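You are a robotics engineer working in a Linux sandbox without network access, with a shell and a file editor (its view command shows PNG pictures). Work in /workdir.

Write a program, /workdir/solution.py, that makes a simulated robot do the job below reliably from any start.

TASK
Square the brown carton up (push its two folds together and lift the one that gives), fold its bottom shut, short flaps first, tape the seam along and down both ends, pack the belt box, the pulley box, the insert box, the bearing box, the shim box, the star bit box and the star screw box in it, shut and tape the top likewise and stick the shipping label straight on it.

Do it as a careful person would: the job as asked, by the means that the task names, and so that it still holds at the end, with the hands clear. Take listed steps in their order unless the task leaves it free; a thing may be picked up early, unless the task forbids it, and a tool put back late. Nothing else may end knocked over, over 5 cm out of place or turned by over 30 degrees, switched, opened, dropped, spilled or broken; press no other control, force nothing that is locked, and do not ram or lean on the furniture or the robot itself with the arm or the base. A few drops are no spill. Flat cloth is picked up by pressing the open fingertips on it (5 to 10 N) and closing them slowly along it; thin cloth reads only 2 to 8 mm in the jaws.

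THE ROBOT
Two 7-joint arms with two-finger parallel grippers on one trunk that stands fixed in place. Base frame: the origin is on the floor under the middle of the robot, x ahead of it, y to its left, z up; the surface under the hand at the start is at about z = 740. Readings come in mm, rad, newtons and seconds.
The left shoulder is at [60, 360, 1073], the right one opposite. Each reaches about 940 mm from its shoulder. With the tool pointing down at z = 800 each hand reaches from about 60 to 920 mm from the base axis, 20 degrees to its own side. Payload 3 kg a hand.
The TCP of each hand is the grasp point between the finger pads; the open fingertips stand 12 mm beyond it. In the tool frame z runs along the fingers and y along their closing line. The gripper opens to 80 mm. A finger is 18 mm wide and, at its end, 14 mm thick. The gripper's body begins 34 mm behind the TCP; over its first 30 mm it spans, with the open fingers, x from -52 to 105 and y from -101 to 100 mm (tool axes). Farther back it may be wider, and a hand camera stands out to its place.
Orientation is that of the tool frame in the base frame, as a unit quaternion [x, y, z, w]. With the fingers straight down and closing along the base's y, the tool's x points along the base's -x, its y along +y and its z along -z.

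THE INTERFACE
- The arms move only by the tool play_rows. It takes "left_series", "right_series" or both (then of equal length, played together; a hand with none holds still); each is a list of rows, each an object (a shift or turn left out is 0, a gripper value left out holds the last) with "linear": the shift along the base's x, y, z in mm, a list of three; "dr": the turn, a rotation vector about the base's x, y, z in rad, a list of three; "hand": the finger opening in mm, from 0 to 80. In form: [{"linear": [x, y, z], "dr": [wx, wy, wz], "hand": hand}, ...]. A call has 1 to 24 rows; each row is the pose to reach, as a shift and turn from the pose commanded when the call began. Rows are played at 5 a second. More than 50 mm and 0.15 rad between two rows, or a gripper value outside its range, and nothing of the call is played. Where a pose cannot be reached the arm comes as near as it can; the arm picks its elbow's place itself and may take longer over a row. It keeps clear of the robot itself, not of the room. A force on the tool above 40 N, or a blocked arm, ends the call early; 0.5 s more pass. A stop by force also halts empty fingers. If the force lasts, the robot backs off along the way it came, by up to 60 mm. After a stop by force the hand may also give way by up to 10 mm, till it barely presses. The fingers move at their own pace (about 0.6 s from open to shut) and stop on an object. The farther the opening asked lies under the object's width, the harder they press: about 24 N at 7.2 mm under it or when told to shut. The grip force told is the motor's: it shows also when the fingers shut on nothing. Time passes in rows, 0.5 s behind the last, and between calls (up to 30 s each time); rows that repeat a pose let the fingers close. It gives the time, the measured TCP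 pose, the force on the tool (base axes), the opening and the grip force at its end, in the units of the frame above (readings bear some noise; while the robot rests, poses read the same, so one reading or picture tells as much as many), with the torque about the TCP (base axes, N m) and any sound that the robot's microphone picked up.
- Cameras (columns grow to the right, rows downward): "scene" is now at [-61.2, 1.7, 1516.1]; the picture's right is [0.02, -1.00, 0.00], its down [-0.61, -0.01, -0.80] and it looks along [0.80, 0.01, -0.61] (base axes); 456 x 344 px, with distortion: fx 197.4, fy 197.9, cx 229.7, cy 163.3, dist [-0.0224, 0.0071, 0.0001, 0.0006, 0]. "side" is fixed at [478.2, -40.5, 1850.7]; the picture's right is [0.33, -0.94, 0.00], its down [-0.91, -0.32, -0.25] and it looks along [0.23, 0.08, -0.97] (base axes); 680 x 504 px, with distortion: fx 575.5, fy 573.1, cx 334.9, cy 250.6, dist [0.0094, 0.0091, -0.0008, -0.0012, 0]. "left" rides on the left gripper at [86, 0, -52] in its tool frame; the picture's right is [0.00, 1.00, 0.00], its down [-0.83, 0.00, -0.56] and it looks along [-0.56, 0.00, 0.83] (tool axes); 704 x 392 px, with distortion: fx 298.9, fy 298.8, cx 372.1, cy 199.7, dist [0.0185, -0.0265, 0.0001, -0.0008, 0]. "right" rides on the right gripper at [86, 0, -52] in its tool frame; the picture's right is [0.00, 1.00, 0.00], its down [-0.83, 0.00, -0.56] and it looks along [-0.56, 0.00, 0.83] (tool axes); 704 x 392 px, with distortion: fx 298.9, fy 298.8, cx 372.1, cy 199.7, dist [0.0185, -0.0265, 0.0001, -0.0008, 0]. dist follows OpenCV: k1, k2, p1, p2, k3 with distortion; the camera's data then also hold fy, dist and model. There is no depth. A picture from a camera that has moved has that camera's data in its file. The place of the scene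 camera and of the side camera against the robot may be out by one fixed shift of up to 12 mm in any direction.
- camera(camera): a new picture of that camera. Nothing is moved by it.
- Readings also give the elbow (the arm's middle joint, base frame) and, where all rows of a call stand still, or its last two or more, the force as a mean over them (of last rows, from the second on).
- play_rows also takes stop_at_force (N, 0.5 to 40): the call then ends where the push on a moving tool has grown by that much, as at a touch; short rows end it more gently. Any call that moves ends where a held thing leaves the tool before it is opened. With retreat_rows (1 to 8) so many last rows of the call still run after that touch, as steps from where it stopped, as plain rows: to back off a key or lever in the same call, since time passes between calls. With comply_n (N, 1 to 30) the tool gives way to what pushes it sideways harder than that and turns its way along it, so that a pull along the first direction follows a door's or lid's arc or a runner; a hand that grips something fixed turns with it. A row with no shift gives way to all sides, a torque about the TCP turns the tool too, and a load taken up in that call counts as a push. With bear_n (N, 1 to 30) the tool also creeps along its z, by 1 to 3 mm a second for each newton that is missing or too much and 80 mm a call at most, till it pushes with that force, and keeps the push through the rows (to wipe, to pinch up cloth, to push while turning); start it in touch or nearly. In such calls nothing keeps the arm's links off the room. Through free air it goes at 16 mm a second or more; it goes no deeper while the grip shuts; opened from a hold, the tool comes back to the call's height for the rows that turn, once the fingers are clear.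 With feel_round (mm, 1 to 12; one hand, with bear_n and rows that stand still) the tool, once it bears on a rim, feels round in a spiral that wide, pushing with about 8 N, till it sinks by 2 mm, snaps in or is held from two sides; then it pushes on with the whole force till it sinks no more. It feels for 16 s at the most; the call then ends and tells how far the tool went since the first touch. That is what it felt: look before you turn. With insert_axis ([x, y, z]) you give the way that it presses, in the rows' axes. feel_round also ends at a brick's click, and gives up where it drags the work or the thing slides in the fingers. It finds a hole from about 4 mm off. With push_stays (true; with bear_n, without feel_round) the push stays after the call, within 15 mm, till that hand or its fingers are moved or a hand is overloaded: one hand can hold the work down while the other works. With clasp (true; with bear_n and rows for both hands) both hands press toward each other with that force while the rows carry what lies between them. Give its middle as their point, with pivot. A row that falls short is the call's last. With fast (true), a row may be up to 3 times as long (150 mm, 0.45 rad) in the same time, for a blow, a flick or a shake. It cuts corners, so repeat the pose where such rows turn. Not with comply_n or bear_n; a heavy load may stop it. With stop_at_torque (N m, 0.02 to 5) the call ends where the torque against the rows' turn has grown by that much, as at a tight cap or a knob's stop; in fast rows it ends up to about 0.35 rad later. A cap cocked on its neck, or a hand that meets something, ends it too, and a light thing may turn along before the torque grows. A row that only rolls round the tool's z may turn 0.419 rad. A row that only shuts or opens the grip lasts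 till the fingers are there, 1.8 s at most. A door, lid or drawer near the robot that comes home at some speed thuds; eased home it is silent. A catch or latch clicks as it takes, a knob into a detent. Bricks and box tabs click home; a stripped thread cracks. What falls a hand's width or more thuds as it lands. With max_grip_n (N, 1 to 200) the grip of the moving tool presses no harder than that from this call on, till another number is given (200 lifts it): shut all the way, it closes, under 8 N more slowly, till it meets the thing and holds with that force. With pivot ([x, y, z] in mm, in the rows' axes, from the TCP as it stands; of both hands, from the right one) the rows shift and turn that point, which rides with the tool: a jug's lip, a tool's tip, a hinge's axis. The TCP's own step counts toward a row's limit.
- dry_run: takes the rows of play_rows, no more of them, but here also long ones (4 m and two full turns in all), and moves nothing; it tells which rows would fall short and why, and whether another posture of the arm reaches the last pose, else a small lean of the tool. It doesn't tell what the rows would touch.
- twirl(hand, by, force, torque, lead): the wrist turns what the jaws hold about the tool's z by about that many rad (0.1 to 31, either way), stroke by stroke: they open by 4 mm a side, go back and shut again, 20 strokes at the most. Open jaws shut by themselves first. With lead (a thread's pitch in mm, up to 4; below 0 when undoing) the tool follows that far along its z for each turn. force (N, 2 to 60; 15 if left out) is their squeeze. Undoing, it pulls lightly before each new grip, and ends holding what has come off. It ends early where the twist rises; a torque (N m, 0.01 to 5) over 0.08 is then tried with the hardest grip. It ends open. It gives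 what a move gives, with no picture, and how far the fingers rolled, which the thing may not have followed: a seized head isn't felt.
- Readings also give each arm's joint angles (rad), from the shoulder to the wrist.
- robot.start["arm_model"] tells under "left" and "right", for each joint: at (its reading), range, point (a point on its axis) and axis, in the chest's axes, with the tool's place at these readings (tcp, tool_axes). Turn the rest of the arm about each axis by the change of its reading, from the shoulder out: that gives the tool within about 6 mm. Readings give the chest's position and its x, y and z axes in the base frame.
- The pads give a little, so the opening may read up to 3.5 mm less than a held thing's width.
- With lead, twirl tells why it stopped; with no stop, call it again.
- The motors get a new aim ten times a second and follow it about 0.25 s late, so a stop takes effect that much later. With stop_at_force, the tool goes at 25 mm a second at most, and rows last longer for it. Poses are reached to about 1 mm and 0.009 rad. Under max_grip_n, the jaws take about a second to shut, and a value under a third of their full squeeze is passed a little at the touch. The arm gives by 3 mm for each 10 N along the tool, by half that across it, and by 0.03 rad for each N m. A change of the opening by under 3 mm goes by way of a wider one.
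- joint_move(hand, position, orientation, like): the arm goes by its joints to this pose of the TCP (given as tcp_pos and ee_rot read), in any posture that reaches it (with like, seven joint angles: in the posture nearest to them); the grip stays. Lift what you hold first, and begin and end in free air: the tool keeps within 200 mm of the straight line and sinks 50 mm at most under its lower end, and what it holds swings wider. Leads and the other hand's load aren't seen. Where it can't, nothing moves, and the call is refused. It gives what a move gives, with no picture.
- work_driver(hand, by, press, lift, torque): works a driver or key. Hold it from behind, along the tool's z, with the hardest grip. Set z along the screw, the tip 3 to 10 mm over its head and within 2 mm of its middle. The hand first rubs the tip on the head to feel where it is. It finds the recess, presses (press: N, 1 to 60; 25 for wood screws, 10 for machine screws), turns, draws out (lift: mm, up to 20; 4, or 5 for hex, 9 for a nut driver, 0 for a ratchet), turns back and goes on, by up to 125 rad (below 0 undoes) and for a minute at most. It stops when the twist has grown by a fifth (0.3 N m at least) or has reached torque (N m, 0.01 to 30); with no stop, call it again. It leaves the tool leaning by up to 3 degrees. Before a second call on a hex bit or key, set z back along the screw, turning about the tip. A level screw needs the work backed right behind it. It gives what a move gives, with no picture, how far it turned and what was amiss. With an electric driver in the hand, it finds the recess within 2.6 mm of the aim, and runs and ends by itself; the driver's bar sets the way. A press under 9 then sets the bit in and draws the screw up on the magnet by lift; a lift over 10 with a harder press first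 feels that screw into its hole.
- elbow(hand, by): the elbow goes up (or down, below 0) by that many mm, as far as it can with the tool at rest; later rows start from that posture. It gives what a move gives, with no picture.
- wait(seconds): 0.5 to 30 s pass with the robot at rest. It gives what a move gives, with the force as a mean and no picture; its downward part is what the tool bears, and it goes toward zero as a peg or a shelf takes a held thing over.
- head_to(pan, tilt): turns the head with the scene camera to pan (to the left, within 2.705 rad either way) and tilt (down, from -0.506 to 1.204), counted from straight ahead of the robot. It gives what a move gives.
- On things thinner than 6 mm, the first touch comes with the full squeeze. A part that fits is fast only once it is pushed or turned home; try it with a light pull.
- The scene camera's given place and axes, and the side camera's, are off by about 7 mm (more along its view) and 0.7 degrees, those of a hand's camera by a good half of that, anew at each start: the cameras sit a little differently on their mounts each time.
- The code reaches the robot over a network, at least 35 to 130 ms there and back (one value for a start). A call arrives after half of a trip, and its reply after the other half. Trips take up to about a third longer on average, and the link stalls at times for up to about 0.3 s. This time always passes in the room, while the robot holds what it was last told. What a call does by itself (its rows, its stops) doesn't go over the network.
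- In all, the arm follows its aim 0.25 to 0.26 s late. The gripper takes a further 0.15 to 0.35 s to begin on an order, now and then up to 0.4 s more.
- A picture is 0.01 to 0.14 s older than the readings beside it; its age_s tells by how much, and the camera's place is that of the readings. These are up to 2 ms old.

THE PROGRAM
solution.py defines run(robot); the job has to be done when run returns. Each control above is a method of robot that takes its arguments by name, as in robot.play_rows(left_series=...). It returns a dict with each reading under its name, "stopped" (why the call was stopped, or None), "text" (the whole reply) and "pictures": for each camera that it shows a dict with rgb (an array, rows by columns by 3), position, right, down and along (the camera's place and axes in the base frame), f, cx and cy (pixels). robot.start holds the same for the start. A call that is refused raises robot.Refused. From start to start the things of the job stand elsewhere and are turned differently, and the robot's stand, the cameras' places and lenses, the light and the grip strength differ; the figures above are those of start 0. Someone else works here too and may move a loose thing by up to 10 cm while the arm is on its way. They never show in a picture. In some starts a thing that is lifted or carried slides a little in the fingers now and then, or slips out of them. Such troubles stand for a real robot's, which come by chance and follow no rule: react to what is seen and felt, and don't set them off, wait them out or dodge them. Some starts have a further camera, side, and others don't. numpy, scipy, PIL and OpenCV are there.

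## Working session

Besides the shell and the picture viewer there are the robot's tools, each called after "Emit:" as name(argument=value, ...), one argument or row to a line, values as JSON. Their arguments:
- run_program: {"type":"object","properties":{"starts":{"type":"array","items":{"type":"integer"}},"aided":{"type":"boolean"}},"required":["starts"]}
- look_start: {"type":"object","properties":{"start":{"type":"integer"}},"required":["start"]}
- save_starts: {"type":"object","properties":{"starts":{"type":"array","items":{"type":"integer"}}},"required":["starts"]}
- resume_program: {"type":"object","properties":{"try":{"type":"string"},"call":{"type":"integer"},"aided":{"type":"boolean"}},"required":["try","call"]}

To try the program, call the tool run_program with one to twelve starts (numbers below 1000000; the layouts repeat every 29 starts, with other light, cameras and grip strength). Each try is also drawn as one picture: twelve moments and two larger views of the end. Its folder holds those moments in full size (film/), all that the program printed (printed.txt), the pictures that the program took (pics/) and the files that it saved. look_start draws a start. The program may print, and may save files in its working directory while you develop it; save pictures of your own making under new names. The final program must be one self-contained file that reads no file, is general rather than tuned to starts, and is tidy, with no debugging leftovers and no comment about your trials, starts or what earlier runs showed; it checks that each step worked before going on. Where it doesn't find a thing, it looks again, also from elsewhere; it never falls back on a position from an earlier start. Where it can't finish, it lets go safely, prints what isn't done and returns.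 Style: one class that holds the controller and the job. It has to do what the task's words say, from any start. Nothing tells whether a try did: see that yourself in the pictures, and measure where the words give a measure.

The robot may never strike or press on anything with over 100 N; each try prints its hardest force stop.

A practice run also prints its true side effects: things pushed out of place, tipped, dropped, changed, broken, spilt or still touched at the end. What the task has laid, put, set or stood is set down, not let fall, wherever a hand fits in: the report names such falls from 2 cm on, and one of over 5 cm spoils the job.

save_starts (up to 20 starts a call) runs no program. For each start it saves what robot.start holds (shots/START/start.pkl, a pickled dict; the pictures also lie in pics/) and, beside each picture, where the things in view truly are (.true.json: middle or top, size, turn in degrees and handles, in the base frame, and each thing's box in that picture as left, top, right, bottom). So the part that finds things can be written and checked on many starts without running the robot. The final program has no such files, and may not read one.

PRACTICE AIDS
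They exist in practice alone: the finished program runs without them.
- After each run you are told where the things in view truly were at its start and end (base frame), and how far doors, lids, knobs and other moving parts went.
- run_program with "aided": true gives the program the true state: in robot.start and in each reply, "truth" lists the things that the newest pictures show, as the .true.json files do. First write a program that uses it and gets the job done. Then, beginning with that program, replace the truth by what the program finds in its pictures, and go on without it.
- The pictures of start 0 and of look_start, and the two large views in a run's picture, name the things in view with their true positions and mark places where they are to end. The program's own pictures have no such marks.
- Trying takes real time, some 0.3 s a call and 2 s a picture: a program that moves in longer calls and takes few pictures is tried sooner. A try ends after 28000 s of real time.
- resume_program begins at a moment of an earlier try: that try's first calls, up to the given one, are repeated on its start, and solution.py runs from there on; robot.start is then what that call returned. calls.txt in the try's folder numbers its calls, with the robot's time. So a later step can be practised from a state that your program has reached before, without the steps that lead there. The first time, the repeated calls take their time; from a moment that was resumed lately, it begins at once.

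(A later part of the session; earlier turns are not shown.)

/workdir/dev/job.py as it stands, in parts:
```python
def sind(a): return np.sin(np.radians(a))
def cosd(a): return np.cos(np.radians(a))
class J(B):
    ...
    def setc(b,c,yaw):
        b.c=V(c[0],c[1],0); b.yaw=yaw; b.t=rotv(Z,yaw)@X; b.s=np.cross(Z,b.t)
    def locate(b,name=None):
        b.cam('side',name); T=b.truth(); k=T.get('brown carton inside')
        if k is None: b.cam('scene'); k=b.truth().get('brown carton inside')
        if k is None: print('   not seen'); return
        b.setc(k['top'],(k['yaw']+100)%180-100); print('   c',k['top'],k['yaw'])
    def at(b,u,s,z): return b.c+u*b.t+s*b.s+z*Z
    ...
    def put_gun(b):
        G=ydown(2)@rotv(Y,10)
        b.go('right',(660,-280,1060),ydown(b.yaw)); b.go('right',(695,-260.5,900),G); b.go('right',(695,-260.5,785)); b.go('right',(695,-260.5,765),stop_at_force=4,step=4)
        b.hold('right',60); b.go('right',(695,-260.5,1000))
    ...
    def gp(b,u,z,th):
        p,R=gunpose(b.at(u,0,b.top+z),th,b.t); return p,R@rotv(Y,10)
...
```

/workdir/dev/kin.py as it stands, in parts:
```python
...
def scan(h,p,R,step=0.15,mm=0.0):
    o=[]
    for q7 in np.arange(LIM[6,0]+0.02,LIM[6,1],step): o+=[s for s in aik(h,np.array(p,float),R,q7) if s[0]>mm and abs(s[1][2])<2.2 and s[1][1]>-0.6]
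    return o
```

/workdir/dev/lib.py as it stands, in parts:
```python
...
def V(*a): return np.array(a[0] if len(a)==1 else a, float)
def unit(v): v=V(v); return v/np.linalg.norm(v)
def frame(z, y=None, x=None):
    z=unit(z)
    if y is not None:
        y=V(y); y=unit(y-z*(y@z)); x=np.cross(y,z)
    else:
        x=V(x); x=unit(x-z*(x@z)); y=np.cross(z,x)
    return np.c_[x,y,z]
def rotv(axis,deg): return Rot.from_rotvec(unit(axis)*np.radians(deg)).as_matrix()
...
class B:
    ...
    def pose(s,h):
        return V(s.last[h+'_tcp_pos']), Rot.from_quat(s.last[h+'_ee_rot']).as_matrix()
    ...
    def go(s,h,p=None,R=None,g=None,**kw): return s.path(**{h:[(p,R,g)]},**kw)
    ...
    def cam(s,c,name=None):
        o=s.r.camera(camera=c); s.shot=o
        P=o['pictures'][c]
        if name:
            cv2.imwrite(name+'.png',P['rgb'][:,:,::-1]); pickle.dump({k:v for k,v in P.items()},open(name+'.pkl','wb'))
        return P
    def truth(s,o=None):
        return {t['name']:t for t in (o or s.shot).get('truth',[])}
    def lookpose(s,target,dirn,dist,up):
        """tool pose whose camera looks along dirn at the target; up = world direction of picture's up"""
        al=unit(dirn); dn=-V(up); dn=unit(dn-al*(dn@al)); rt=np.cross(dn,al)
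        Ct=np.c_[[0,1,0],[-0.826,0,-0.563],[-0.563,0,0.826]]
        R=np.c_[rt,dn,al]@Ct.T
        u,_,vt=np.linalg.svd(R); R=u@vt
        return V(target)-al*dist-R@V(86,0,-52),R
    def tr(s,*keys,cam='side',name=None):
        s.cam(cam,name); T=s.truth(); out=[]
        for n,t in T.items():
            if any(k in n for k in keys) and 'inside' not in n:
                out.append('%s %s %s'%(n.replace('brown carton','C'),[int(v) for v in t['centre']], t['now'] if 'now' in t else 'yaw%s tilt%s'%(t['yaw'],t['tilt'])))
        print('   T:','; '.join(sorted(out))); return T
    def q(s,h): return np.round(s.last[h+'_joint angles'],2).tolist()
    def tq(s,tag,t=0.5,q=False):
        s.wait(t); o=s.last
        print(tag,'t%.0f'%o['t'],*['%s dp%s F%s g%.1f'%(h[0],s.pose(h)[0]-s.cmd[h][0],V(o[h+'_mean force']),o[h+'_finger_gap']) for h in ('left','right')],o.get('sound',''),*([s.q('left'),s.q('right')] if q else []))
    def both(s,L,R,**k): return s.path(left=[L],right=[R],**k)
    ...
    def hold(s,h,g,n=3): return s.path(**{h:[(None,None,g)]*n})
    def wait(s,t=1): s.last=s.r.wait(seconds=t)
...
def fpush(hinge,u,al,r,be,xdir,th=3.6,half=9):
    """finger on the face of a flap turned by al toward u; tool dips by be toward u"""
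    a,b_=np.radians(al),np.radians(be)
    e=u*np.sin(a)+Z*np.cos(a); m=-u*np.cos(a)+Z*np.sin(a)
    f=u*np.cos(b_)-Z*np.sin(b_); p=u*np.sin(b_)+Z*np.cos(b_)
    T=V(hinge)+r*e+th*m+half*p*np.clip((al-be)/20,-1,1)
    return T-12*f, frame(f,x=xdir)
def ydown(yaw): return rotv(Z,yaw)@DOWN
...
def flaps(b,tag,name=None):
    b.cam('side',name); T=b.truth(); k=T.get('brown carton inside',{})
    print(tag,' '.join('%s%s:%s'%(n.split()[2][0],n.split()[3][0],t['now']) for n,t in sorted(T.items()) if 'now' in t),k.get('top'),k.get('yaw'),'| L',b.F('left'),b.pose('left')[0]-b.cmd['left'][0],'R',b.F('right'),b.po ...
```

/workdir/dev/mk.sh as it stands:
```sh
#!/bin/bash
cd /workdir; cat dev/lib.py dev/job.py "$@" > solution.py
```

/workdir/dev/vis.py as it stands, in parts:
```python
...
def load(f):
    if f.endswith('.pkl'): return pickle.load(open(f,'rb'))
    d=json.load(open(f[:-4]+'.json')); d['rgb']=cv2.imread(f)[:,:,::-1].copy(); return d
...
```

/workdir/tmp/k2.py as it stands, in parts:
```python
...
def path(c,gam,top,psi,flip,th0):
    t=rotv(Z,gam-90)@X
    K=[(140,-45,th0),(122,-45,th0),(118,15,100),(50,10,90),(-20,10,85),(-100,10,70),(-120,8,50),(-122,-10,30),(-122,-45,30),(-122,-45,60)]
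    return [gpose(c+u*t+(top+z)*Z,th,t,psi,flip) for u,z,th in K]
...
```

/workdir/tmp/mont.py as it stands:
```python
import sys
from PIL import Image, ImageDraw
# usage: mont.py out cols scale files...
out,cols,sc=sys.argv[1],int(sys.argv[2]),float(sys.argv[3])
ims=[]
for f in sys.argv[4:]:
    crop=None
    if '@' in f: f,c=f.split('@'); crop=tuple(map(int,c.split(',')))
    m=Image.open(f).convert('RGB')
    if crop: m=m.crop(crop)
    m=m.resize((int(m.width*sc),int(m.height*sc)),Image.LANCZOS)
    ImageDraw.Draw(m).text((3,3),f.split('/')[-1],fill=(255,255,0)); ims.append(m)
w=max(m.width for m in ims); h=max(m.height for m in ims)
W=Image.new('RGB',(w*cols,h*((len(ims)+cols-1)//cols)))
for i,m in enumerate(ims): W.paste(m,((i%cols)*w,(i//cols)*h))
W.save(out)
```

View /workdir/tmp/m.png

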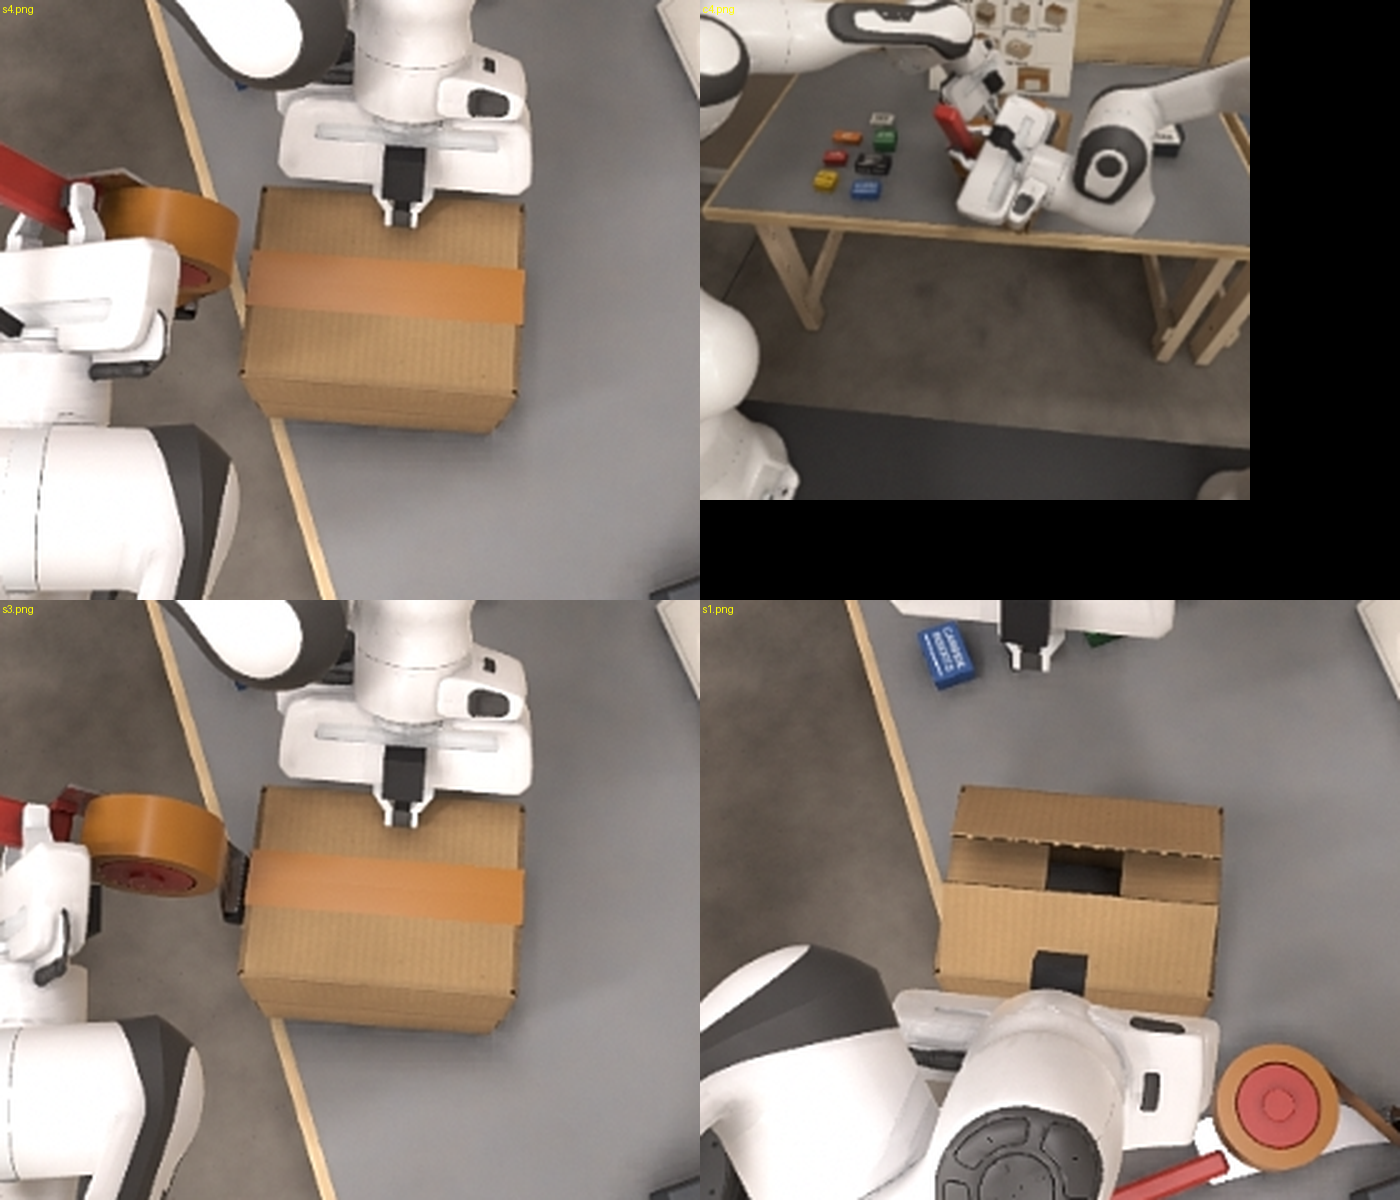

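```bash
cd /workdir; cat >> dev/job.py <<'E'
    def clasp_pose(b,C,Rc,tau,gap):
        t,s,up=Rc.T; o=[]
        for sg in (1,-1):
            n=sg*s; f=-n*cosd(tau)-up*sind(tau); p=-n*sind(tau)+up*cosd(tau); e=9*np.sign(tau)
            o.append((C+n*(83.6+gap)+e*up-e*p-12*f,frame(f,x=-p)))
        return o
E
cat > tmp/k4.py <<'E'
exec(open('tmp/k2.py').read().split("def gpose")[0]); exec(open('dev/job.py').read())
b=J.__new__(J)
R0=rotv(Z,-23); 
for sg in (1,-1):
  K=[(V(668,-23,850),R0,35),(V(660,-15,930),rotv(Z,-12),20),(V(610,0,950),np.eye(3),0)]+[(V(610,0,950),rotv(Y,sg*a),0) for a in (45,90,135,180)]+[(V(650,-10,900),rotv(Z,-10)@rotv(Y,180),-15),(V(660,-10,815),rotv(Z,-17)@rotv(Y,180),-20)]
  for i,h in enumerate(('left','right')):
    P=[b.clasp_pose(*k,0)[i] for k in K]
    print(sg,h)
    for p,R in P:
        S=[s for s in scan(h,p,R,0.15) if abs(s[2][1])>250 and s[2][2]>1100 and s[1][1]>0]
        S.sort(key=lambda s:-min(s[0],s[1][3]-0.5)); print('  ',*[('%.2f'%s[0],s[1],s[2].round()) for s in S[:1]])
E
python3 tmp/k4.py | sed 's/array//g'
```

```text
1 left
   ('0.79', ([-0.37,  0.94, -0.22,  1.32,  1.14,  1.42, -2.28]), ([ 349.,  269., 1196.]))
   ('1.03', ([ 0.02,  0.7 , -0.19,  1.65,  1.16,  1.27, -2.28]), ([ 326.,  348., 1263.]))
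   ('0.99', ([ 0.41,  0.61,  0.12,  2.05,  1.47,  1.26, -2.58]), ([ 297.,  413., 1291.]))
   ('0.74', ([ 0.86,  0.98,  0.45,  2.08,  1.08,  0.85, -1.68]), ([ 301.,  526., 1218.]))
   ('0.82', ([ 0.81,  0.9 ,  0.39,  2.07,  1.16,  0.92, -0.93]), ([ 301.,  508., 1236.]))
   ('0.92', ([ 0.72,  0.81,  0.32,  2.06,  1.26,  1.02, -0.18]), ([ 301.,  482., 1257.]))
   ('0.99', ([0.52, 0.66, 0.19, 2.05, 1.41, 1.18, 0.57]), ([ 299.,  435., 1283.]))
   ('0.99', ([-0.3 ,  0.74, -0.25,  1.69,  1.47,  1.48,  0.72]), ([ 325.,  295., 1253.]))
   ('0.73', ([-0.28,  1.  , -0.13,  1.41,  1.36,  1.5 ,  0.72]), ([ 361.,  288., 1176.]))
1 right
   ('0.92', ([ 0.62,  0.5 , -0.33,  2.12,  1.87,  0.82, -2.43]), ([ 255., -255., 1313.]))
   ('0.94', ([ 0.71,  0.48, -0.57,  2.09,  1.81,  1.26, -2.43]), ([ 247., -258., 1321.]))
   ('0.99', ([ 0.14,  0.53, -0.03,  2.05,  1.68,  1.52, -2.58]), ([ 289., -330., 1304.]))
   ('0.74', ([-0.86,  0.99,  1.12,  2.08,  1.08,  0.85, -1.68]), ([ 301., -526., 1218.]))
   ('0.82', ([-0.81,  0.9 ,  1.05,  2.07,  1.16,  0.92, -0.93]), ([ 301., -508., 1236.]))
   ('0.98', ([ 0.66,  0.62, -0.6 ,  2.06,  1.88,  1.77, -0.18]), ([ 278., -250., 1290.]))
   ('0.99', ([ 0.3 ,  0.54, -0.21,  2.05,  1.73,  1.59,  0.57]), ([ 286., -307., 1303.]))
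   ('0.97', ([0.02, 0.52, 0.16, 2.07, 1.67, 1.1 , 0.57]), ([ 287., -342., 1308.]))
   ('1.00', ([-0.  ,  0.67,  0.24,  2.04,  1.81,  0.92,  0.42]), ([ 318., -342., 1272.]))
-1 left
   ('0.79', ([-0.37,  0.94, -0.22,  1.32,  1.14,  1.42, -2.28]), ([ 349.,  269., 1196.]))
   ('1.03', ([ 0.02,  0.7 , -0.19,  1.65,  1.16,  1.27, -2.28]), ([ 326.,  348., 1263.]))
   ('0.99', ([ 0.41,  0.61,  0.12,  2.05,  1.47,  1.26, -2.58]), ([ 297.,  413., 1291.]))
   ('0.47', ([ 0.93,  1.11,  0.56,  2.09,  0.93,  0.75, -3.18]), ([ 299.,  551., 1187.]))
  
   ('0.60', ([0.87, 1.  , 0.46, 2.08, 1.06, 0.84, 1.47]), ([ 301.,  530., 1214.]))
   ('0.99', ([0.52, 0.66, 0.19, 2.05, 1.41, 1.18, 0.57]), ([ 299.,  435., 1283.]))
   ('0.99', ([-0.3 ,  0.74, -0.25,  1.69,  1.47,  1.48,  0.72]), ([ 325.,  295., 1253.]))
   ('0.73', ([-0.28,  1.  , -0.13,  1.41,  1.36,  1.5 ,  0.72]), ([ 361.,  288., 1176.]))
-1 right
   ('0.92', ([ 0.62,  0.5 , -0.33,  2.12,  1.87,  0.82, -2.43]), ([ 255., -255., 1313.]))
   ('0.94', ([ 0.71,  0.48, -0.57,  2.09,  1.81,  1.26, -2.43]), ([ 247., -258., 1321.]))
   ('0.99', ([ 0.14,  0.53, -0.03,  2.05,  1.68,  1.52, -2.58]), ([ 289., -330., 1304.]))
   ('0.47', ([-0.93,  1.11,  1.21,  2.09,  0.93,  0.75, -3.18]), ([ 299., -551., 1187.]))
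  
   ('0.60', ([-0.87,  1.  ,  1.13,  2.08,  1.06,  0.84,  1.47]), ([ 301., -530., 1214.]))
   ('0.99', ([ 0.3 ,  0.54, -0.21,  2.05,  1.73,  1.59,  0.57]), ([ 286., -307., 1303.]))
   ('0.97', ([0.02, 0.52, 0.16, 2.07, 1.67, 1.1 , 0.57]), ([ 287., -342., 1308.]))
   ('1.00', ([-0.  ,  0.67,  0.24,  2.04,  1.81,  0.92,  0.42]), ([ 318., -342., 1272.]))
```

```bash
cd /workdir; cat >> dev/job.py <<'E'
    def cq(b,tag):
        b.wait(0.5); o=b.last; n=unit(b.pose('left')[0]-b.pose('right')[0]); FL,FR=V(o['left_mean force']),V(o['right_mean force'])
        print(tag,'squeeze %.1f %.1f'%(FL@n,-FR@n),FL,FR,'dp',*[b.pose(h)[0]-b.cmd[h][0] for h in ('left','right')],b.q('left')[4:],b.q('right')[4:])
        return (FL@n-FR@n)/2
    def turn(b):
        R0=rotv(Z,b.yaw); C=b.at(0,0,925-75)
        L,R=b.clasp_pose(C,R0,35,30)
        b.both((L[0]+Z*130,L[1],80),(R[0]+Z*130,R[1],80)); b.both(L,R); b.cq('pre')
        gap=2
        while gap>-12:
            b.both(*b.clasp_pose(C,R0,35,gap),step=8)
            if b.cq('gap%d'%gap)>8: break
            gap-=2
        def to(C,R,tau,**k): return b.both(*b.clasp_pose(V(C),R,tau,gap),step=25,**k)
        to(C+Z*30,R0,35); b.cq('lift'); to((650,-10,930),rotv(Z,-12),18); b.cq('a'); to((610,0,950),np.eye(3),0); b.cq('b'); b.cam('scene','c0')
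        for a in (45,90,135,180): to((610,0,950),rotv(Y,a),0); b.cq(a)
        b.cam('scene','c1')
        F=rotv(Y,180)
        to((650,-10,900),rotv(Z,-10)@F,-12); b.cq('c'); to((660,-10,835),rotv(Z,-17)@F,-20); b.cq('d'); b.tr('carton')
        to((660,-10,805),rotv(Z,-17)@F,-20,stop_at_force=3); b.cq('down')
        b.both(*[(b.cmd[h][0]+rotv(Z,-17)@Y*sg*25,None) for h,sg in (('left',1),('right',-1))],step=8)
        b.both(*[(b.cmd[h][0]+V(-40,sg*60,200),None) for h,sg in (('left',1),('right',-1))]); flaps(b,'turned','s1')
E
cat > dev/e20.py <<'E'
def run(robot):
    b=J(robot); b.setc((665,-23),-23); b.top=925
    b.go('left',b.cmd['left'][0]+V(0,60,100))
    b.go('right',*b.gp(-170,70,80)); b.put_gun(); b.tr('gun',name='s0')
    b.both(((620,250,1050),ydown(-113)),((620,-250,1050),ydown(67))); b.locate()
    b.turn()
    b.both(((560,250,1080),ydown(-60)),((560,-250,1080),ydown(0)))
    b.go('left',*b.lookpose(V(560,20,790),(1,-0.3,-0.7),300,Z)); b.cam('left','l0'); b.cam('scene','c2')
E
dev/mk.sh dev/e20.py
```

```text
(no output)
```

Emit:
resume_program(
  try="034_start5",
  call=170,
  aided=true,
)

```text
start 5: the program ran to its end; ended at 357 s after 52 calls; force stops 0; side effects: none; picture: runs/035_start5/film.png
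truly, at the start (base frame, mm): brown carton middle [725.0, 130.0, 742.0], turned -90.0 degrees; belt box middle [710.0, 320.0, 754.0], turned -92.0 degrees; brown carton inside top [680.0, 130.0, 823.0], turned -90.0 degrees; pulley box middle [800.0, 310.0, 755.0], turned -86.0 degrees; insert box middle [625.0, 315.0, 751.0], turned -87.0 degrees; bearing box middle [640.0, 415.0, 754.0], turned -95.0 degrees; shim box middle [885.0, 340.0, 750.0], turned -88.0 degrees; star bit box middle [805.0, 415.0, 750.0], turned -94.0 degrees; star screw box middle [725.0, 420.0, 751.0], turned -84.0 degrees; shipping label middle [845.0, -380.0, 815.0], turned -90.0 degrees; brown carton back bottom flap middle [634.0, -30.0, 751.0], turned to 0.0 degrees (shut 90.0, open 0.0); brown carton back wall middle [725.0, -30.0, 751.0], turned to 178.0 degrees (shut 90.0, open 0.0); brown carton front bottom flap middle [634.0, 130.0, 742.0], turned to 0.0 degrees (shut 90.0, open 0.0); brown carton left bottom flap middle [638.0, 160.0, 748.0], turned to 0.0 degrees (shut 90.0, open 0.0); brown carton left wall middle [725.0, 160.0, 748.0], turned to 2.0 degrees (shut 90.0, open 0.0); red tape gun middle [744.0, -241.0, 769.0], turned 2.0 degrees
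truly, at the end (base frame, mm): brown carton middle [637.0, -88.0, 792.0], turned 163.0 degrees; belt box middle [710.0, 320.0, 754.0], turned -92.0 degrees; brown carton inside top [661.0, -10.0, 748.0], turned 163.0 degrees; pulley box middle [800.0, 310.0, 755.0], turned -86.0 degrees; insert box middle [625.0, 315.0, 751.0], turned -87.0 degrees; bearing box middle [640.0, 415.0, 754.0], turned -95.0 degrees; shim box middle [885.0, 340.0, 750.0], turned -88.0 degrees; star bit box middle [805.0, 415.0, 750.0], turned -94.0 degrees; star screw box middle [725.0, 420.0, 751.0], turned -84.0 degrees; shipping label middle [845.0, -380.0, 815.0], turned -90.0 degrees; brown carton right top flap middle [554.0, 22.0, 880.0], turned to 0.3 degrees (shut 90.0, open 0.0); brown carton right wall middle [554.0, 23.0, 793.0], turned to 89.9 degrees (shut 90.0, open 0.0); brown carton right bottom flap middle [593.0, 11.0, 746.0], turned to 89.7 degrees (shut 90.0, open 0.0); brown carton front top flap middle [637.0, -88.0, 884.0], turned to 0.5 degrees (shut 90.0, open 0.0); brown carton back top flap middle [684.0, 68.0, 884.0], turned to 1.3 degrees (shut 90.0, open 0.0); brown carton back wall middle [684.0, 69.0, 793.0], turned to 90.1 degrees (shut 90.0, open 0.0)
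truly, parts that move: brown carton back bottom flap turns from 90 (shut) to 0 (open) degrees: 0 at the start, -24.7 to 90.3 on the way, 89.9 at the end; brown carton back wall turns from 90 (shut) to 0 (open) degrees: 178 at the start, 88.9 to 178 on the way, 90.1 at the end; brown carton front bottom flap turns from 90 (shut) to 0 (open) degrees: 0 at the start, -16.8 to 90.3 on the way, 90 at the end; brown carton left bottom flap turns from 90 (shut) to 0 (open) degrees: 0 at the start, -2.1 to 94.7 on the way, 89.7 at the end; brown carton left wall turns from 90 (shut) to 0 (open) degrees: 2 at the start, 2 to 91.8 on the way, 89.9 at the end; brown carton right bottom flap turns from 90 (shut) to 0 (open) degrees: -2.9 at the start, -3.1 to 94.2 on the way, 89.7 at the end; brown carton right wall turns from 90 (shut) to 0 (open) degrees: 91.1 at the start, 89.3 to 91.8 on the way, 89.9 at the end; brown carton front top flap turns from 90 (shut) to 0 (open) degrees: 1.4 at the start, 0.5 to 1.4 on the way, 0.5 at the end
   T: 
   c [668.0, -22.0, 916.0] -22.0
pre squeeze 0.1 0.4 [-0.1  0.1 -0. ] [-0.1 -0.4 -0.2] dp [ 2.1 -4.2 -2.6] [-0.8  1.4 -2.9] [-0.05, 1.09, -1.79] [-0.74, -0.02, -0.81]
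gap2 squeeze 0.1 0.1 [0.1 0.1 0. ] [-0.1 -0.   0. ] dp [ 0.2 -0.9 -4.8] [-0.8 -0.9 -1.2] [-0.08, 1.03, -1.76] [-0.72, -0.04, -0.78]
gap0 squeeze 1.2 1.0 [0.1 1.3 0.1] [ 0.1 -1.1  0. ] dp [-0.  -0.6 -3.6] [ 0.1 -1.2 -0.9] [-0.07, 1.03, -1.76] [-0.71, -0.04, -0.78]
gap-2 squeeze 5.7 5.7 [ 1.8  5.4 -0.5] [-1.7 -5.4 -0.1] dp [ 0.8  1.2 -3.6] [-0.  -2.9 -1. ] [-0.07, 1.02, -1.76] [-0.71, -0.04, -0.78]
gap-4 squeeze 9.6 9.4 [3.3 9.  1.2] [-3.1 -8.9  0.1] dp [ 2.5  3.6 -3.7] [-0.2 -4.1 -1. ] [-0.07, 1.03, -1.76] [-0.71, -0.04, -0.78]
lift squeeze 13.1 12.9 [ 4.4 12.3 -1. ] [ -4.2 -12.2  -0.4] dp [ 2.4  3.4 -5.3] [ 0.  -3.9 -0.6] [-0.06, 1.04, -1.73] [-0.7, -0.01, -0.75]
a squeeze 10.6 10.5 [ 2.4 10.3 -0.8] [ -2.1 -10.3  -0.1] dp [ 1.5  2.9 -5.2] [ 0.3 -5.2 -0.8] [0.12, 0.83, -1.78] [-0.72, 0.26, -1.07]
b squeeze 9.7 10.0 [ 1.6  9.7 -0.9] [ -1.5 -10.   -0.1] dp [-1.   3.4 -5. ] [ 0.2 -4.9 -1.3] [0.3, 0.51, -2.0] [-0.12, 0.5, -1.71]
45 squeeze 8.3 8.7 [-0.8  8.3  0.2] [ 0.8 -8.7 -1.3] dp [ 0.1  2.9 -4.6] [ 1.5 -5.5 -1.1] [0.57, 0.59, -1.4] [0.41, 0.54, -1.29]
90 squeeze 11.1 11.2 [-1.1 11.1  0.9] [  1.2 -11.2  -1.8] dp [ 0.7  2.8 -4.7] [ 2.  -5.6 -2.1] [0.8, 0.68, -0.76] [0.67, 0.62, -0.67]
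135 squeeze 9.6 9.3 [0.3 9.6 1.4] [-0.6 -9.3 -2.2] dp [-0.2  3.3 -5.2] [-0.3 -5.5 -2.4] [0.98, 0.77, -0.07] [0.88, 0.72, -0.02]
180 squeeze 11.4 11.1 [-0.8 11.4  0.2] [  0.6 -11.1  -1.6] dp [ 0.3  2.1 -5.8] [ 0.2 -6.7 -2.8] [1.09, 0.86, 0.66] [1.03, 0.82, 0.69]
c squeeze 7.4 7.6 [ 0.1  7.5 -0.8] [ 0.1 -7.7 -0.3] dp [ 1.2  3.3 -3.9] [ 0.6 -4.9 -2.8] [0.79, 0.98, 0.91] [1.13, 0.54, 0.63]
d squeeze 7.2 7.0 [ 1.7  7.  -0.6] [-1.9 -6.7 -0.4] dp [ 0.2  4.1 -3.8] [-0.6 -4.3 -0.3] [0.61, 1.07, 0.97] [1.28, 0.3, 0.47]
   T: C [636, -90, 811] yaw163.0 tilt92; C back bottom flap [670, 26, 756] 89.9; C back top flap [685, 69, 897] 1.3; C back wall [683, 67, 805] 90.1; C front bottom flap [647, -52, 759] 90.0; C front top flap [639, -87, 903] 0.5; C right bottom flap [591, 8, 762] 89.7
down squeeze 0.6 0.3 [0.2 0.6 0.5] [-0.4 -0.2  0.3] dp [0. 0. 0.] [ 0.1  0.  -0.2] [0.61, 1.07, 0.96] [1.28, 0.3, 0.45]
turned bt:1.3 bw:90.1 ft:0.5 lt:-0.0 rt:0.3 rw:89.9 [661.0, -10.0, 748.0] 163.0 | L [ 0.3  0.4 -0.4] [1.3 3.4 0.7] R [ 0.8  1.3 -0.1] [-2.6 -1.5 -0.7]
```

```bash
cd /workdir; python3 tmp/mont.py tmp/m.png 2 1 runs/035_start5/s0.png runs/035_start5/s1.png runs/035_start5/l0.png runs/035_start5/c1.png; tail -2 runs/035_start5/calls.txt
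```

```text
221 357.0 s camera
222 357.1 s camera
```

View /workdir/tmp/m.png

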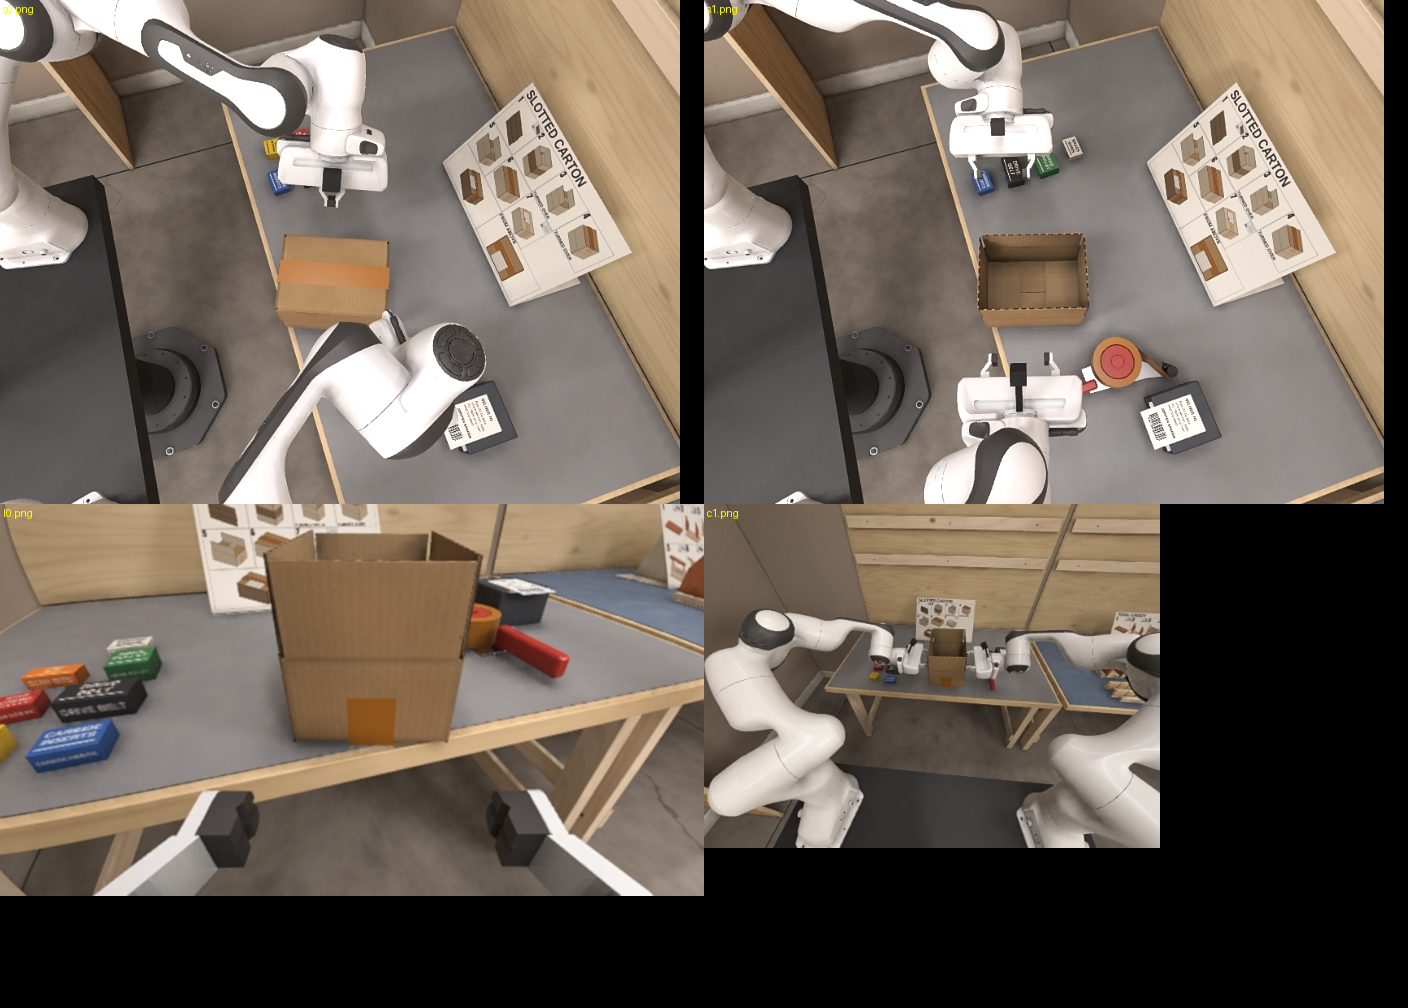

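```bash
cd /workdir; cat >> dev/job.py <<'E'
    def flare2(b,top,amax,wait=0):
        c,t,s=b.c,b.t,b.s
        def P(al,r=62): return fpush(c+80*s+top*Z,s,al,r,90,s,th=0),fpush(c-80*s+top*Z,-s,al,r,90,-s,th=0)
        L,R=P(-8)
        b.both((L[0]+Z*80+s*40,L[1],0),(R[0]+Z*80-s*40,R[1],0)); b.both((L[0]+Z*40,L[1]),(R[0]+Z*40,R[1]))
        b.both(L,R,stop_at_force=4)
        W=[P(al) for al in np.arange(0,amax+1,15)]
        b.path(left=[w[0] for w in W],right=[w[1] for w in W],step=8); flaps(b,'out')
        if wait: b.wait(wait)
        W=[P(al) for al in (amax-20,amax-40,amax-55)]
        b.path(left=[w[0] for w in W],right=[w[1] for w in W],step=15)
        L,R=W[-1]; b.both((L[0]+Z*80,L[1]),(R[0]+Z*80,R[1])); flaps(b,'flared')
    def pick(b,k,H,depth=10):
        yaw=(k['yaw']+180)%180-180; p=V(k['centre']); p[2]=740+H-depth+12; R=ydown(yaw)
        b.go('left',p*V(1,1,0)+1000*Z,R,72); b.go('left',p+Z*40); b.go('left',p); b.hold('left',0); b.tq('grip'); b.go('left',p*V(1,1,0)+1000*Z); b.tq('up')
E
cat > dev/e21.py <<'E'
def run(robot):
    b=J(robot); b.both(((560,250,1080),ydown(-107)),((560,-250,1080),ydown(73))); b.locate()
    b.flare2(844,90,8); b.both(((560,300,1080),None),((560,-300,1080),None)); b.locate('s0')
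    T=b.truth(); print([(n,k['size']) for n,k in T.items() if 'box' in n])
    for name,H,s0,z in (('pulley box',30,-20,806),('star screw box',22,40,885),('bearing box',28,-20,870)):
        b.pick(T[name],H)
        b.go('left',b.at(0,s0,1000),ydown(b.yaw-90)); b.go('left',b.at(0,s0,z+60)); b.go('left',b.at(0,s0,z),stop_at_force=3); b.tq('in'); b.tr(name)
        b.hold('left',66); b.go('left',b.at(0,s0,1000)); b.go('left',(560,300,1080)); b.tr(name)
    b.cam('side','s1')
E
dev/mk.sh dev/e21.py
```

```text
(no output)
```

Emit:
resume_program(
  try="035_start5",
  call=222,
  aided=true,
)

```text
start 5: the program ran to its end; ended at 460 s after 62 calls; force stops 0; side effects: pk bearings was dropped, not set down; pk screws was dropped, not set down; pulley box was let fall 3 cm into its place; bearing box was let fall 6 cm into its place; star screw box was let fall 10 cm into its place; picture: runs/036_start5/film.png
truly, at the start (base frame, mm): brown carton middle [725.0, 130.0, 742.0], turned -90.0 degrees; belt box middle [710.0, 320.0, 754.0], turned -92.0 degrees; brown carton inside top [680.0, 130.0, 823.0], turned -90.0 degrees; pulley box middle [800.0, 310.0, 755.0], turned -86.0 degrees; insert box middle [625.0, 315.0, 751.0], turned -87.0 degrees; bearing box middle [640.0, 415.0, 754.0], turned -95.0 degrees; shim box middle [885.0, 340.0, 750.0], turned -88.0 degrees; star bit box middle [805.0, 415.0, 750.0], turned -94.0 degrees; star screw box middle [725.0, 420.0, 751.0], turned -84.0 degrees; shipping label middle [845.0, -380.0, 815.0], turned -90.0 degrees; brown carton back bottom flap middle [634.0, -30.0, 751.0], turned to 0.0 degrees (shut 90.0, open 0.0); brown carton back wall middle [725.0, -30.0, 751.0],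 turned to 178.0 degrees (shut 90.0, open 0.0); brown carton front bottom flap middle [634.0, 130.0, 742.0], turned to 0.0 degrees (shut 90.0, open 0.0); brown carton left bottom flap middle [638.0, 160.0, 748.0], turned to 0.0 degrees (shut 90.0, open 0.0); brown carton left wall middle [725.0, 160.0, 748.0], turned to 2.0 degrees (shut 90.0, open 0.0); red tape gun middle [744.0, -241.0, 769.0], turned 2.0 degrees
truly, at the end (base frame, mm): brown carton middle [637.0, -89.0, 792.0], turned 163.0 degrees; belt box middle [710.0, 320.0, 754.0], turned -92.0 degrees; pulley box middle [654.0, -34.0, 758.0], turned -107.0 degrees; insert box middle [625.0, 315.0, 751.0], turned -87.0 degrees; bearing box middle [655.0, -30.0, 787.0], turned -107.0 degrees; shim box middle [885.0, 340.0, 750.0], turned -88.0 degrees; star bit box middle [805.0, 415.0, 750.0], turned -94.0 degrees; star screw box middle [673.0, 25.0, 755.0], turned -107.0 degrees; shipping label middle [845.0, -380.0, 815.0], turned -90.0 degrees; brown carton front top flap middle [628.0, -120.0, 868.0], turned to -51.3 degrees (shut 90.0, open 0.0); brown carton back top flap middle [693.0, 98.0, 868.0], turned to -52.0 degrees (shut 90.0, open 0.0); brown carton right top flap middle [554.0, 21.0, 880.0], turned to 0.2 degrees (shut 90.0, open 0.0); red tape gun middle [748.0, -241.0, 769.0], turned 2.0 degrees; brown carton left top flap middle [768.0, -43.0, 880.0], turned to -0.0 degrees (shut 90.0, open 0.0); brown carton back wall middle [684.0, 68.0, 792.0], turned to 90.1 degrees (shut 90.0, open 0.0); brown carton right wall middle [553.0, 21.0, 792.0], turned to 89.9 degrees (shut 90.0, open 0.0)
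truly, parts that move: brown carton back bottom flap turns from 90 (shut) to 0 (open) degrees: 0 at the start, 0 to 90.1 on the way, 90 at the end; brown carton back wall turns from 90 (shut) to 0 (open) degrees: 178 at the start, 90.1 to 178 on the way, 90.1 at the end; brown carton front bottom flap turns from 90 (shut) to 0 (open) degrees: 0 at the start, 0 to 90.1 on the way, 90 at the end; brown carton left bottom flap turns from 90 (shut) to 0 (open) degrees: 0 at the start, 0 to 89.8 on the way, 89.7 at the end; brown carton left wall turns from 90 (shut) to 0 (open) degrees: 2 at the start, 2 to 89.9 on the way, 89.9 at the end; brown carton right bottom flap turns from 90 (shut) to 0 (open) degrees: 89.8 at the start, 89.7 to 89.8 on the way, 89.7 at the end; brown carton front top flap turns from 90 (shut) to 0 (open) degrees: 0.7 at the start, -88.3 to 0.7 on the way, -51.3 at the end; brown carton back top flap turns from 90 (shut) to 0 (open) degrees: 1.7 at the start, -89.4 to 1.7 on the way, -52 at the end
   c [661.0, -10.0, 748.0] 163.0
out bb:90.0 bt:-89.4 bw:90.1 fb:90.0 ft:-88.3 rt:0.3 [661.0, -11.0, 748.0] 163.0 | L [-0.6 -3.1  3.8] [-1.5 -2.6  2. ] R [0.5 1.8 4.3] [ 0.4 -0.   3.2] 
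flared bt:-52.2 bw:90.1 ft:-51.6 lt:-0.0 lw:89.9 rt:0.2 rw:89.9 None None | L [-0.6  0.  -0.7] [ 0.2 -2.1 -0.6] R [ 0.4 -0.7 -0.3] [0.4 1.2 0.6] 
   c [661.0, -11.0, 748.0] 163.0
[('belt box', [80.0, 44.0, 28.0]), ('pulley box', [54.0, 54.0, 30.0]), ('insert box', [62.0, 42.0, 22.0]), ('bearing box', [44.0, 44.0, 28.0]), ('shim box', [58.0, 38.0, 20.0]), ('star bit box', [70.0, 28.0, 20.0]), ('star screw box', [52.0, 34.0, 22.0])]
grip t395 l dp[ 0.1  0.5 -1.1] F[ 0.3 -0.1  0. ] g53.3 r dp[-2.7  0.3 -1.4] F[-0.1 -0.1  0.1] g0.0 
up t398 l dp[-1.1  0.4  1.1] F[-0.   0.1 -0.7] g53.3 r dp[-2.7  0.3 -1.4] F[ 0.1  0.1 -0.1] g0.0 
in t406 l dp[-1.6 -3.2  0.7] F[-0.2 -0.1 -0.7] g53.3 r dp[-2.7  0.4 -1.4] F[0.2 0.1 0.2] g0.0 
   T: pulley box [654, -34, 791] yaw-107.0 tilt0
   T: pulley box [654, -34, 758] yaw-107.0 tilt0
grip t420 l dp[-1.8 -0.5 -1.2] F[ 0.4 -0.3  0.1] g33.1 r dp[-2.7  0.4 -1.4] F[ 0.2  0.2 -0.2] g0.0 
up t423 l dp[-1.   0.6  2.1] F[ 0.2  0.2 -0.4] g33.1 r dp[-2.7  0.3 -1.4] F[-0.1 -0.3 -0.2] g0.0 
in t431 l dp[ 0.5 -2.2  2.4] F[ 0.2  0.  -0.4] g33.1 r dp[-2.7  0.4 -1.4] F[ 0.1 -0.  -0. ] g0.0 
   T: star screw box [673, 25, 876] yaw-107.0 tilt0
  TXT ['heard: thud']
   T: star screw box [673, 25, 755] yaw-107.0 tilt0
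grip t443 l dp[-2.4 -2.1  0.7] F[-0.1 -0.2 -0.3] g43.3 r dp[-2.7  0.3 -1.4] F[-0.1 -0.2  0.2] g0.0 
up t446 l dp[-2.2 -1.4  1.8] F[-0.   0.  -0.7] g43.3 r dp[-2.6  0.4 -1.4] F[-0.1  0.   0. ] g0.0 
in t454 l dp[-1.2 -2.  -0.6] F[ 0.1  0.  -0.9] g43.3 r dp[-2.7  0.3 -1.4] F[ 0.1 -0.1 -0.1] g0.0 
   T: bearing box [655, -30, 853] yaw-107.0 tilt0
   T: bearing box [655, -30, 787] yaw-107.0 tilt0
```

```bash
cd /workdir; sed -n '170,190p' runs/035_start5/calls.txt; python3 -c "
import json
for s in (0,1,2,3,4,5):
    for t in json.load(open('shots/%d/pics/000_side.true.json'%s)) if 1 else []:
        if 'label' in t['name']: print(s,t)
" 2>&1 | tail -8; ls shots/5 shots/5/pics
cat > dev/e22.py <<'E'
def run(robot):
    b=J(robot); P=V(790,-380,812)
    b.go('right',(600,-380,1000),ydown(0))
    for i,(d,dist) in enumerate((((1,0,-0.8),170),((1,0,-0.15),220),((0.6,0.8,-0.2),220),((0.1,0,-1),200))):
        b.go('right',*b.lookpose(P,d,dist,(-1,0,0) if i==3 else -Z if 0 else Z) if i<3 else b.lookpose(P,d,dist,(-1,0,0))); print(b.pose('right')[0],b.q('right')); b.cam('right','r%d'%i)
E
python3 - <<'E'
import sys; sys.path.insert(0,'/workdir/dev')
from lib import *
b=B.__new__(B); P=V(790,-380,812)
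for d,dist,up in (((1,0,-0.8),170,Z),((1,0,-0.15),220,Z),((0.6,0.8,-0.2),220,Z),((0.1,0,-1),200,-X),((1,0,-0.15),220,-Z)):
    p,R=b.lookpose(P,d,dist,up); print(p,R[:,2].round(2).tolist(),R[:,0].round(2).tolist())
E
```

```text
170 289.1 s camera
171 290.3 s play_rows
172 291.8 s play_rows
173 295.4 s play_rows
174 297.2 s play_rows
175 298.4 s play_rows
176 300.2 s play_rows
177 301.7 s play_rows
178 303.5 s play_rows
179 303.6 s camera
180 305.9 s play_rows
181 306.0 s camera
182 307.9 s play_rows
183 309.3 s play_rows
184 310.4 s wait
185 311.7 s play_rows
186 312.8 s wait
187 313.5 s play_rows
188 314.6 s wait
189 315.4 s play_rows
190 316.4 s wait
Traceback (most recent call last):
  File "<string>", line 5, in <module>
    if 'label' in t['name']: print(s,t)
                  ~^^^^^^^^
TypeError: string indices must be integers, not 'str'
shots/5:
pics
start.pkl

shots/5/pics:
000_left.json
000_left.png
000_left.true.json
000_right.json
000_right.png
000_right.true.json
000_scene.json
000_scene.png
000_scene.true.json
000_side.json
000_side.png
000_side.true.json
[ 702.5 -380.   828.5] [1.0, 0.0, -0.08] [0.08, 0.0, 1.0]
[ 656.6 -380.   789.8] [0.9, 0.0, 0.43] [-0.43, 0.0, 0.9]
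[ 709.4 -487.4  796.3] [0.55, 0.74, 0.39] [-0.23, -0.31, 0.92]
[ 820.8 -380.   924.2] [-0.48, 0.0, -0.88] [-0.88, 0.0, 0.48]
[ 669.  -380.   872.4] [0.73, 0.0, -0.68] [-0.68, 0.0, -0.73]
```

```bash
cd /workdir; cat > dev/e22.py <<'E'
def run(robot):
    b=J(robot); P=V(790,-380,812)
    b.go('right',(600,-380,1000),ydown(0))
    for i,(d,dist,up) in enumerate((((0.1,0,-1),220,-X),((1,0,-0.6),200,-Z),((1,0,0.02),190,-Z),((0.45,0.9,-0.02),200,-Z))):
        b.go('right',*b.lookpose(P,d,dist,up)); print(b.pose('right')[0],b.q('right')); b.cam('right','r%d'%i)
    print([t for n,t in b.truth().items() if 'label' in n])
E
dev/mk.sh dev/e22.py
```

```text
(no output)
```

Emit:
resume_program(
  try="035_start5",
  call=181,
  aided=true,
)

```text
start 5: the program crashed; ended at 310 s after 2 calls; force stops 0; side effects: none; picture: runs/037_start5/film.png
truly, at the start (base frame, mm): brown carton middle [725.0, 130.0, 742.0], turned -90.0 degrees; belt box middle [710.0, 320.0, 754.0], turned -92.0 degrees; brown carton inside top [680.0, 130.0, 823.0], turned -90.0 degrees; pulley box middle [800.0, 310.0, 755.0], turned -86.0 degrees; insert box middle [625.0, 315.0, 751.0], turned -87.0 degrees; bearing box middle [640.0, 415.0, 754.0], turned -95.0 degrees; shim box middle [885.0, 340.0, 750.0], turned -88.0 degrees; star bit box middle [805.0, 415.0, 750.0], turned -94.0 degrees; star screw box middle [725.0, 420.0, 751.0], turned -84.0 degrees; shipping label middle [845.0, -380.0, 815.0], turned -90.0 degrees; brown carton back bottom flap middle [634.0, -30.0, 751.0], turned to 0.0 degrees (shut 90.0, open 0.0); brown carton back wall middle [725.0, -30.0, 751.0], turned to 178.0 degrees (shut 90.0, open 0.0); brown carton front bottom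 flap middle [634.0, 130.0, 742.0], turned to 0.0 degrees (shut 90.0, open 0.0); brown carton left bottom flap middle [638.0, 160.0, 748.0], turned to 0.0 degrees (shut 90.0, open 0.0); brown carton left wall middle [725.0, 160.0, 748.0], turned to 2.0 degrees (shut 90.0, open 0.0); red tape gun middle [744.0, -241.0, 769.0], turned 2.0 degrees
truly, at the end (base frame, mm): brown carton middle [637.0, -98.0, 871.0], turned -22.0 degrees; belt box middle [710.0, 320.0, 754.0], turned -92.0 degrees; brown carton inside top [668.0, -22.0, 916.0], turned -22.0 degrees; pulley box middle [800.0, 310.0, 755.0], turned -86.0 degrees; insert box middle [625.0, 315.0, 751.0], turned -87.0 degrees; bearing box middle [640.0, 415.0, 754.0], turned -95.0 degrees; shim box middle [885.0, 340.0, 750.0], turned -88.0 degrees; star bit box middle [805.0, 415.0, 750.0], turned -94.0 degrees; star screw box middle [725.0, 420.0, 751.0], turned -84.0 degrees; shipping label middle [845.0, -380.0, 815.0], turned -90.0 degrees; label feeder middle [871.0, -380.0, 777.0], turned -90.0 degrees; red tape gun middle [748.0, -241.0, 769.0], turned 2.0 degrees; brown carton back bottom flap middle [683.0, 16.0, 922.0], turned to 90.1 degrees (shut 90.0, open 0.0); brown carton back wall middle [699.0, 54.0, 871.0], turned to 90.1 degrees (shut 90.0, open 0.0); brown carton left bottom flap middle [602.0, 5.0, 918.0], turned to 89.8 degrees (shut 90.0, open 0.0); brown carton left wall middle [564.0, 20.0, 871.0], turned to 89.9 degrees (shut 90.0, open 0.0)
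truly, parts that move: brown carton back bottom flap turns from 90 (shut) to 0 (open) degrees: 0 at the start, 0 to 90.1 on the way, 90.1 at the end; brown carton back wall turns from 90 (shut) to 0 (open) degrees: 178 at the start, 90.1 to 178 on the way, 90.1 at the end; brown carton front bottom flap turns from 90 (shut) to 0 (open) degrees: 0 at the start, 0 to 90.1 on the way, 90.1 at the end; brown carton left bottom flap turns from 90 (shut) to 0 (open) degrees: 0 at the start, 0 to 89.8 on the way, 89.8 at the end; brown carton left wall turns from 90 (shut) to 0 (open) degrees: 2 at the start, 2 to 89.9 on the way, 89.9 at the end; brown carton right bottom flap turns from 90 (shut) to 0 (open) degrees: 89.8 at the start, 89.8 to 89.8 on the way, 89.8 at the end; brown carton front top flap turns from 90 (shut) to 0 (open) degrees: 0.7 at the start, 0.7 to 0.7 on the way, 0.7 at the end
  off right [-46.2   1.4   9.2]
  TXT ['right hand out of reach, approached as far as the arm can: row 5 (row 5: the arm is stretched; short by 8.0 mm and 0.017 rad)']
[-0.98, 0.28, 1.25, 2.01, -0.3, 1.06, -1.56] [-0.21, 1.24, 0.73, 0.45, -0.64, 1.95, 0.1]
reach
```

```bash
cd /workdir; python3 tmp/mont.py tmp/m.png 2 1 runs/037_start5/r?.png
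```

```text
Traceback (most recent call last):
  File "/workdir/tmp/mont.py", line 9, in <module>
    m=Image.open(f).convert('RGB')
      ~~~~~~~~~~^^^
FileNotFoundError: [Errno 2] No such file or directory: 'runs/037_start5/r?.png'
```

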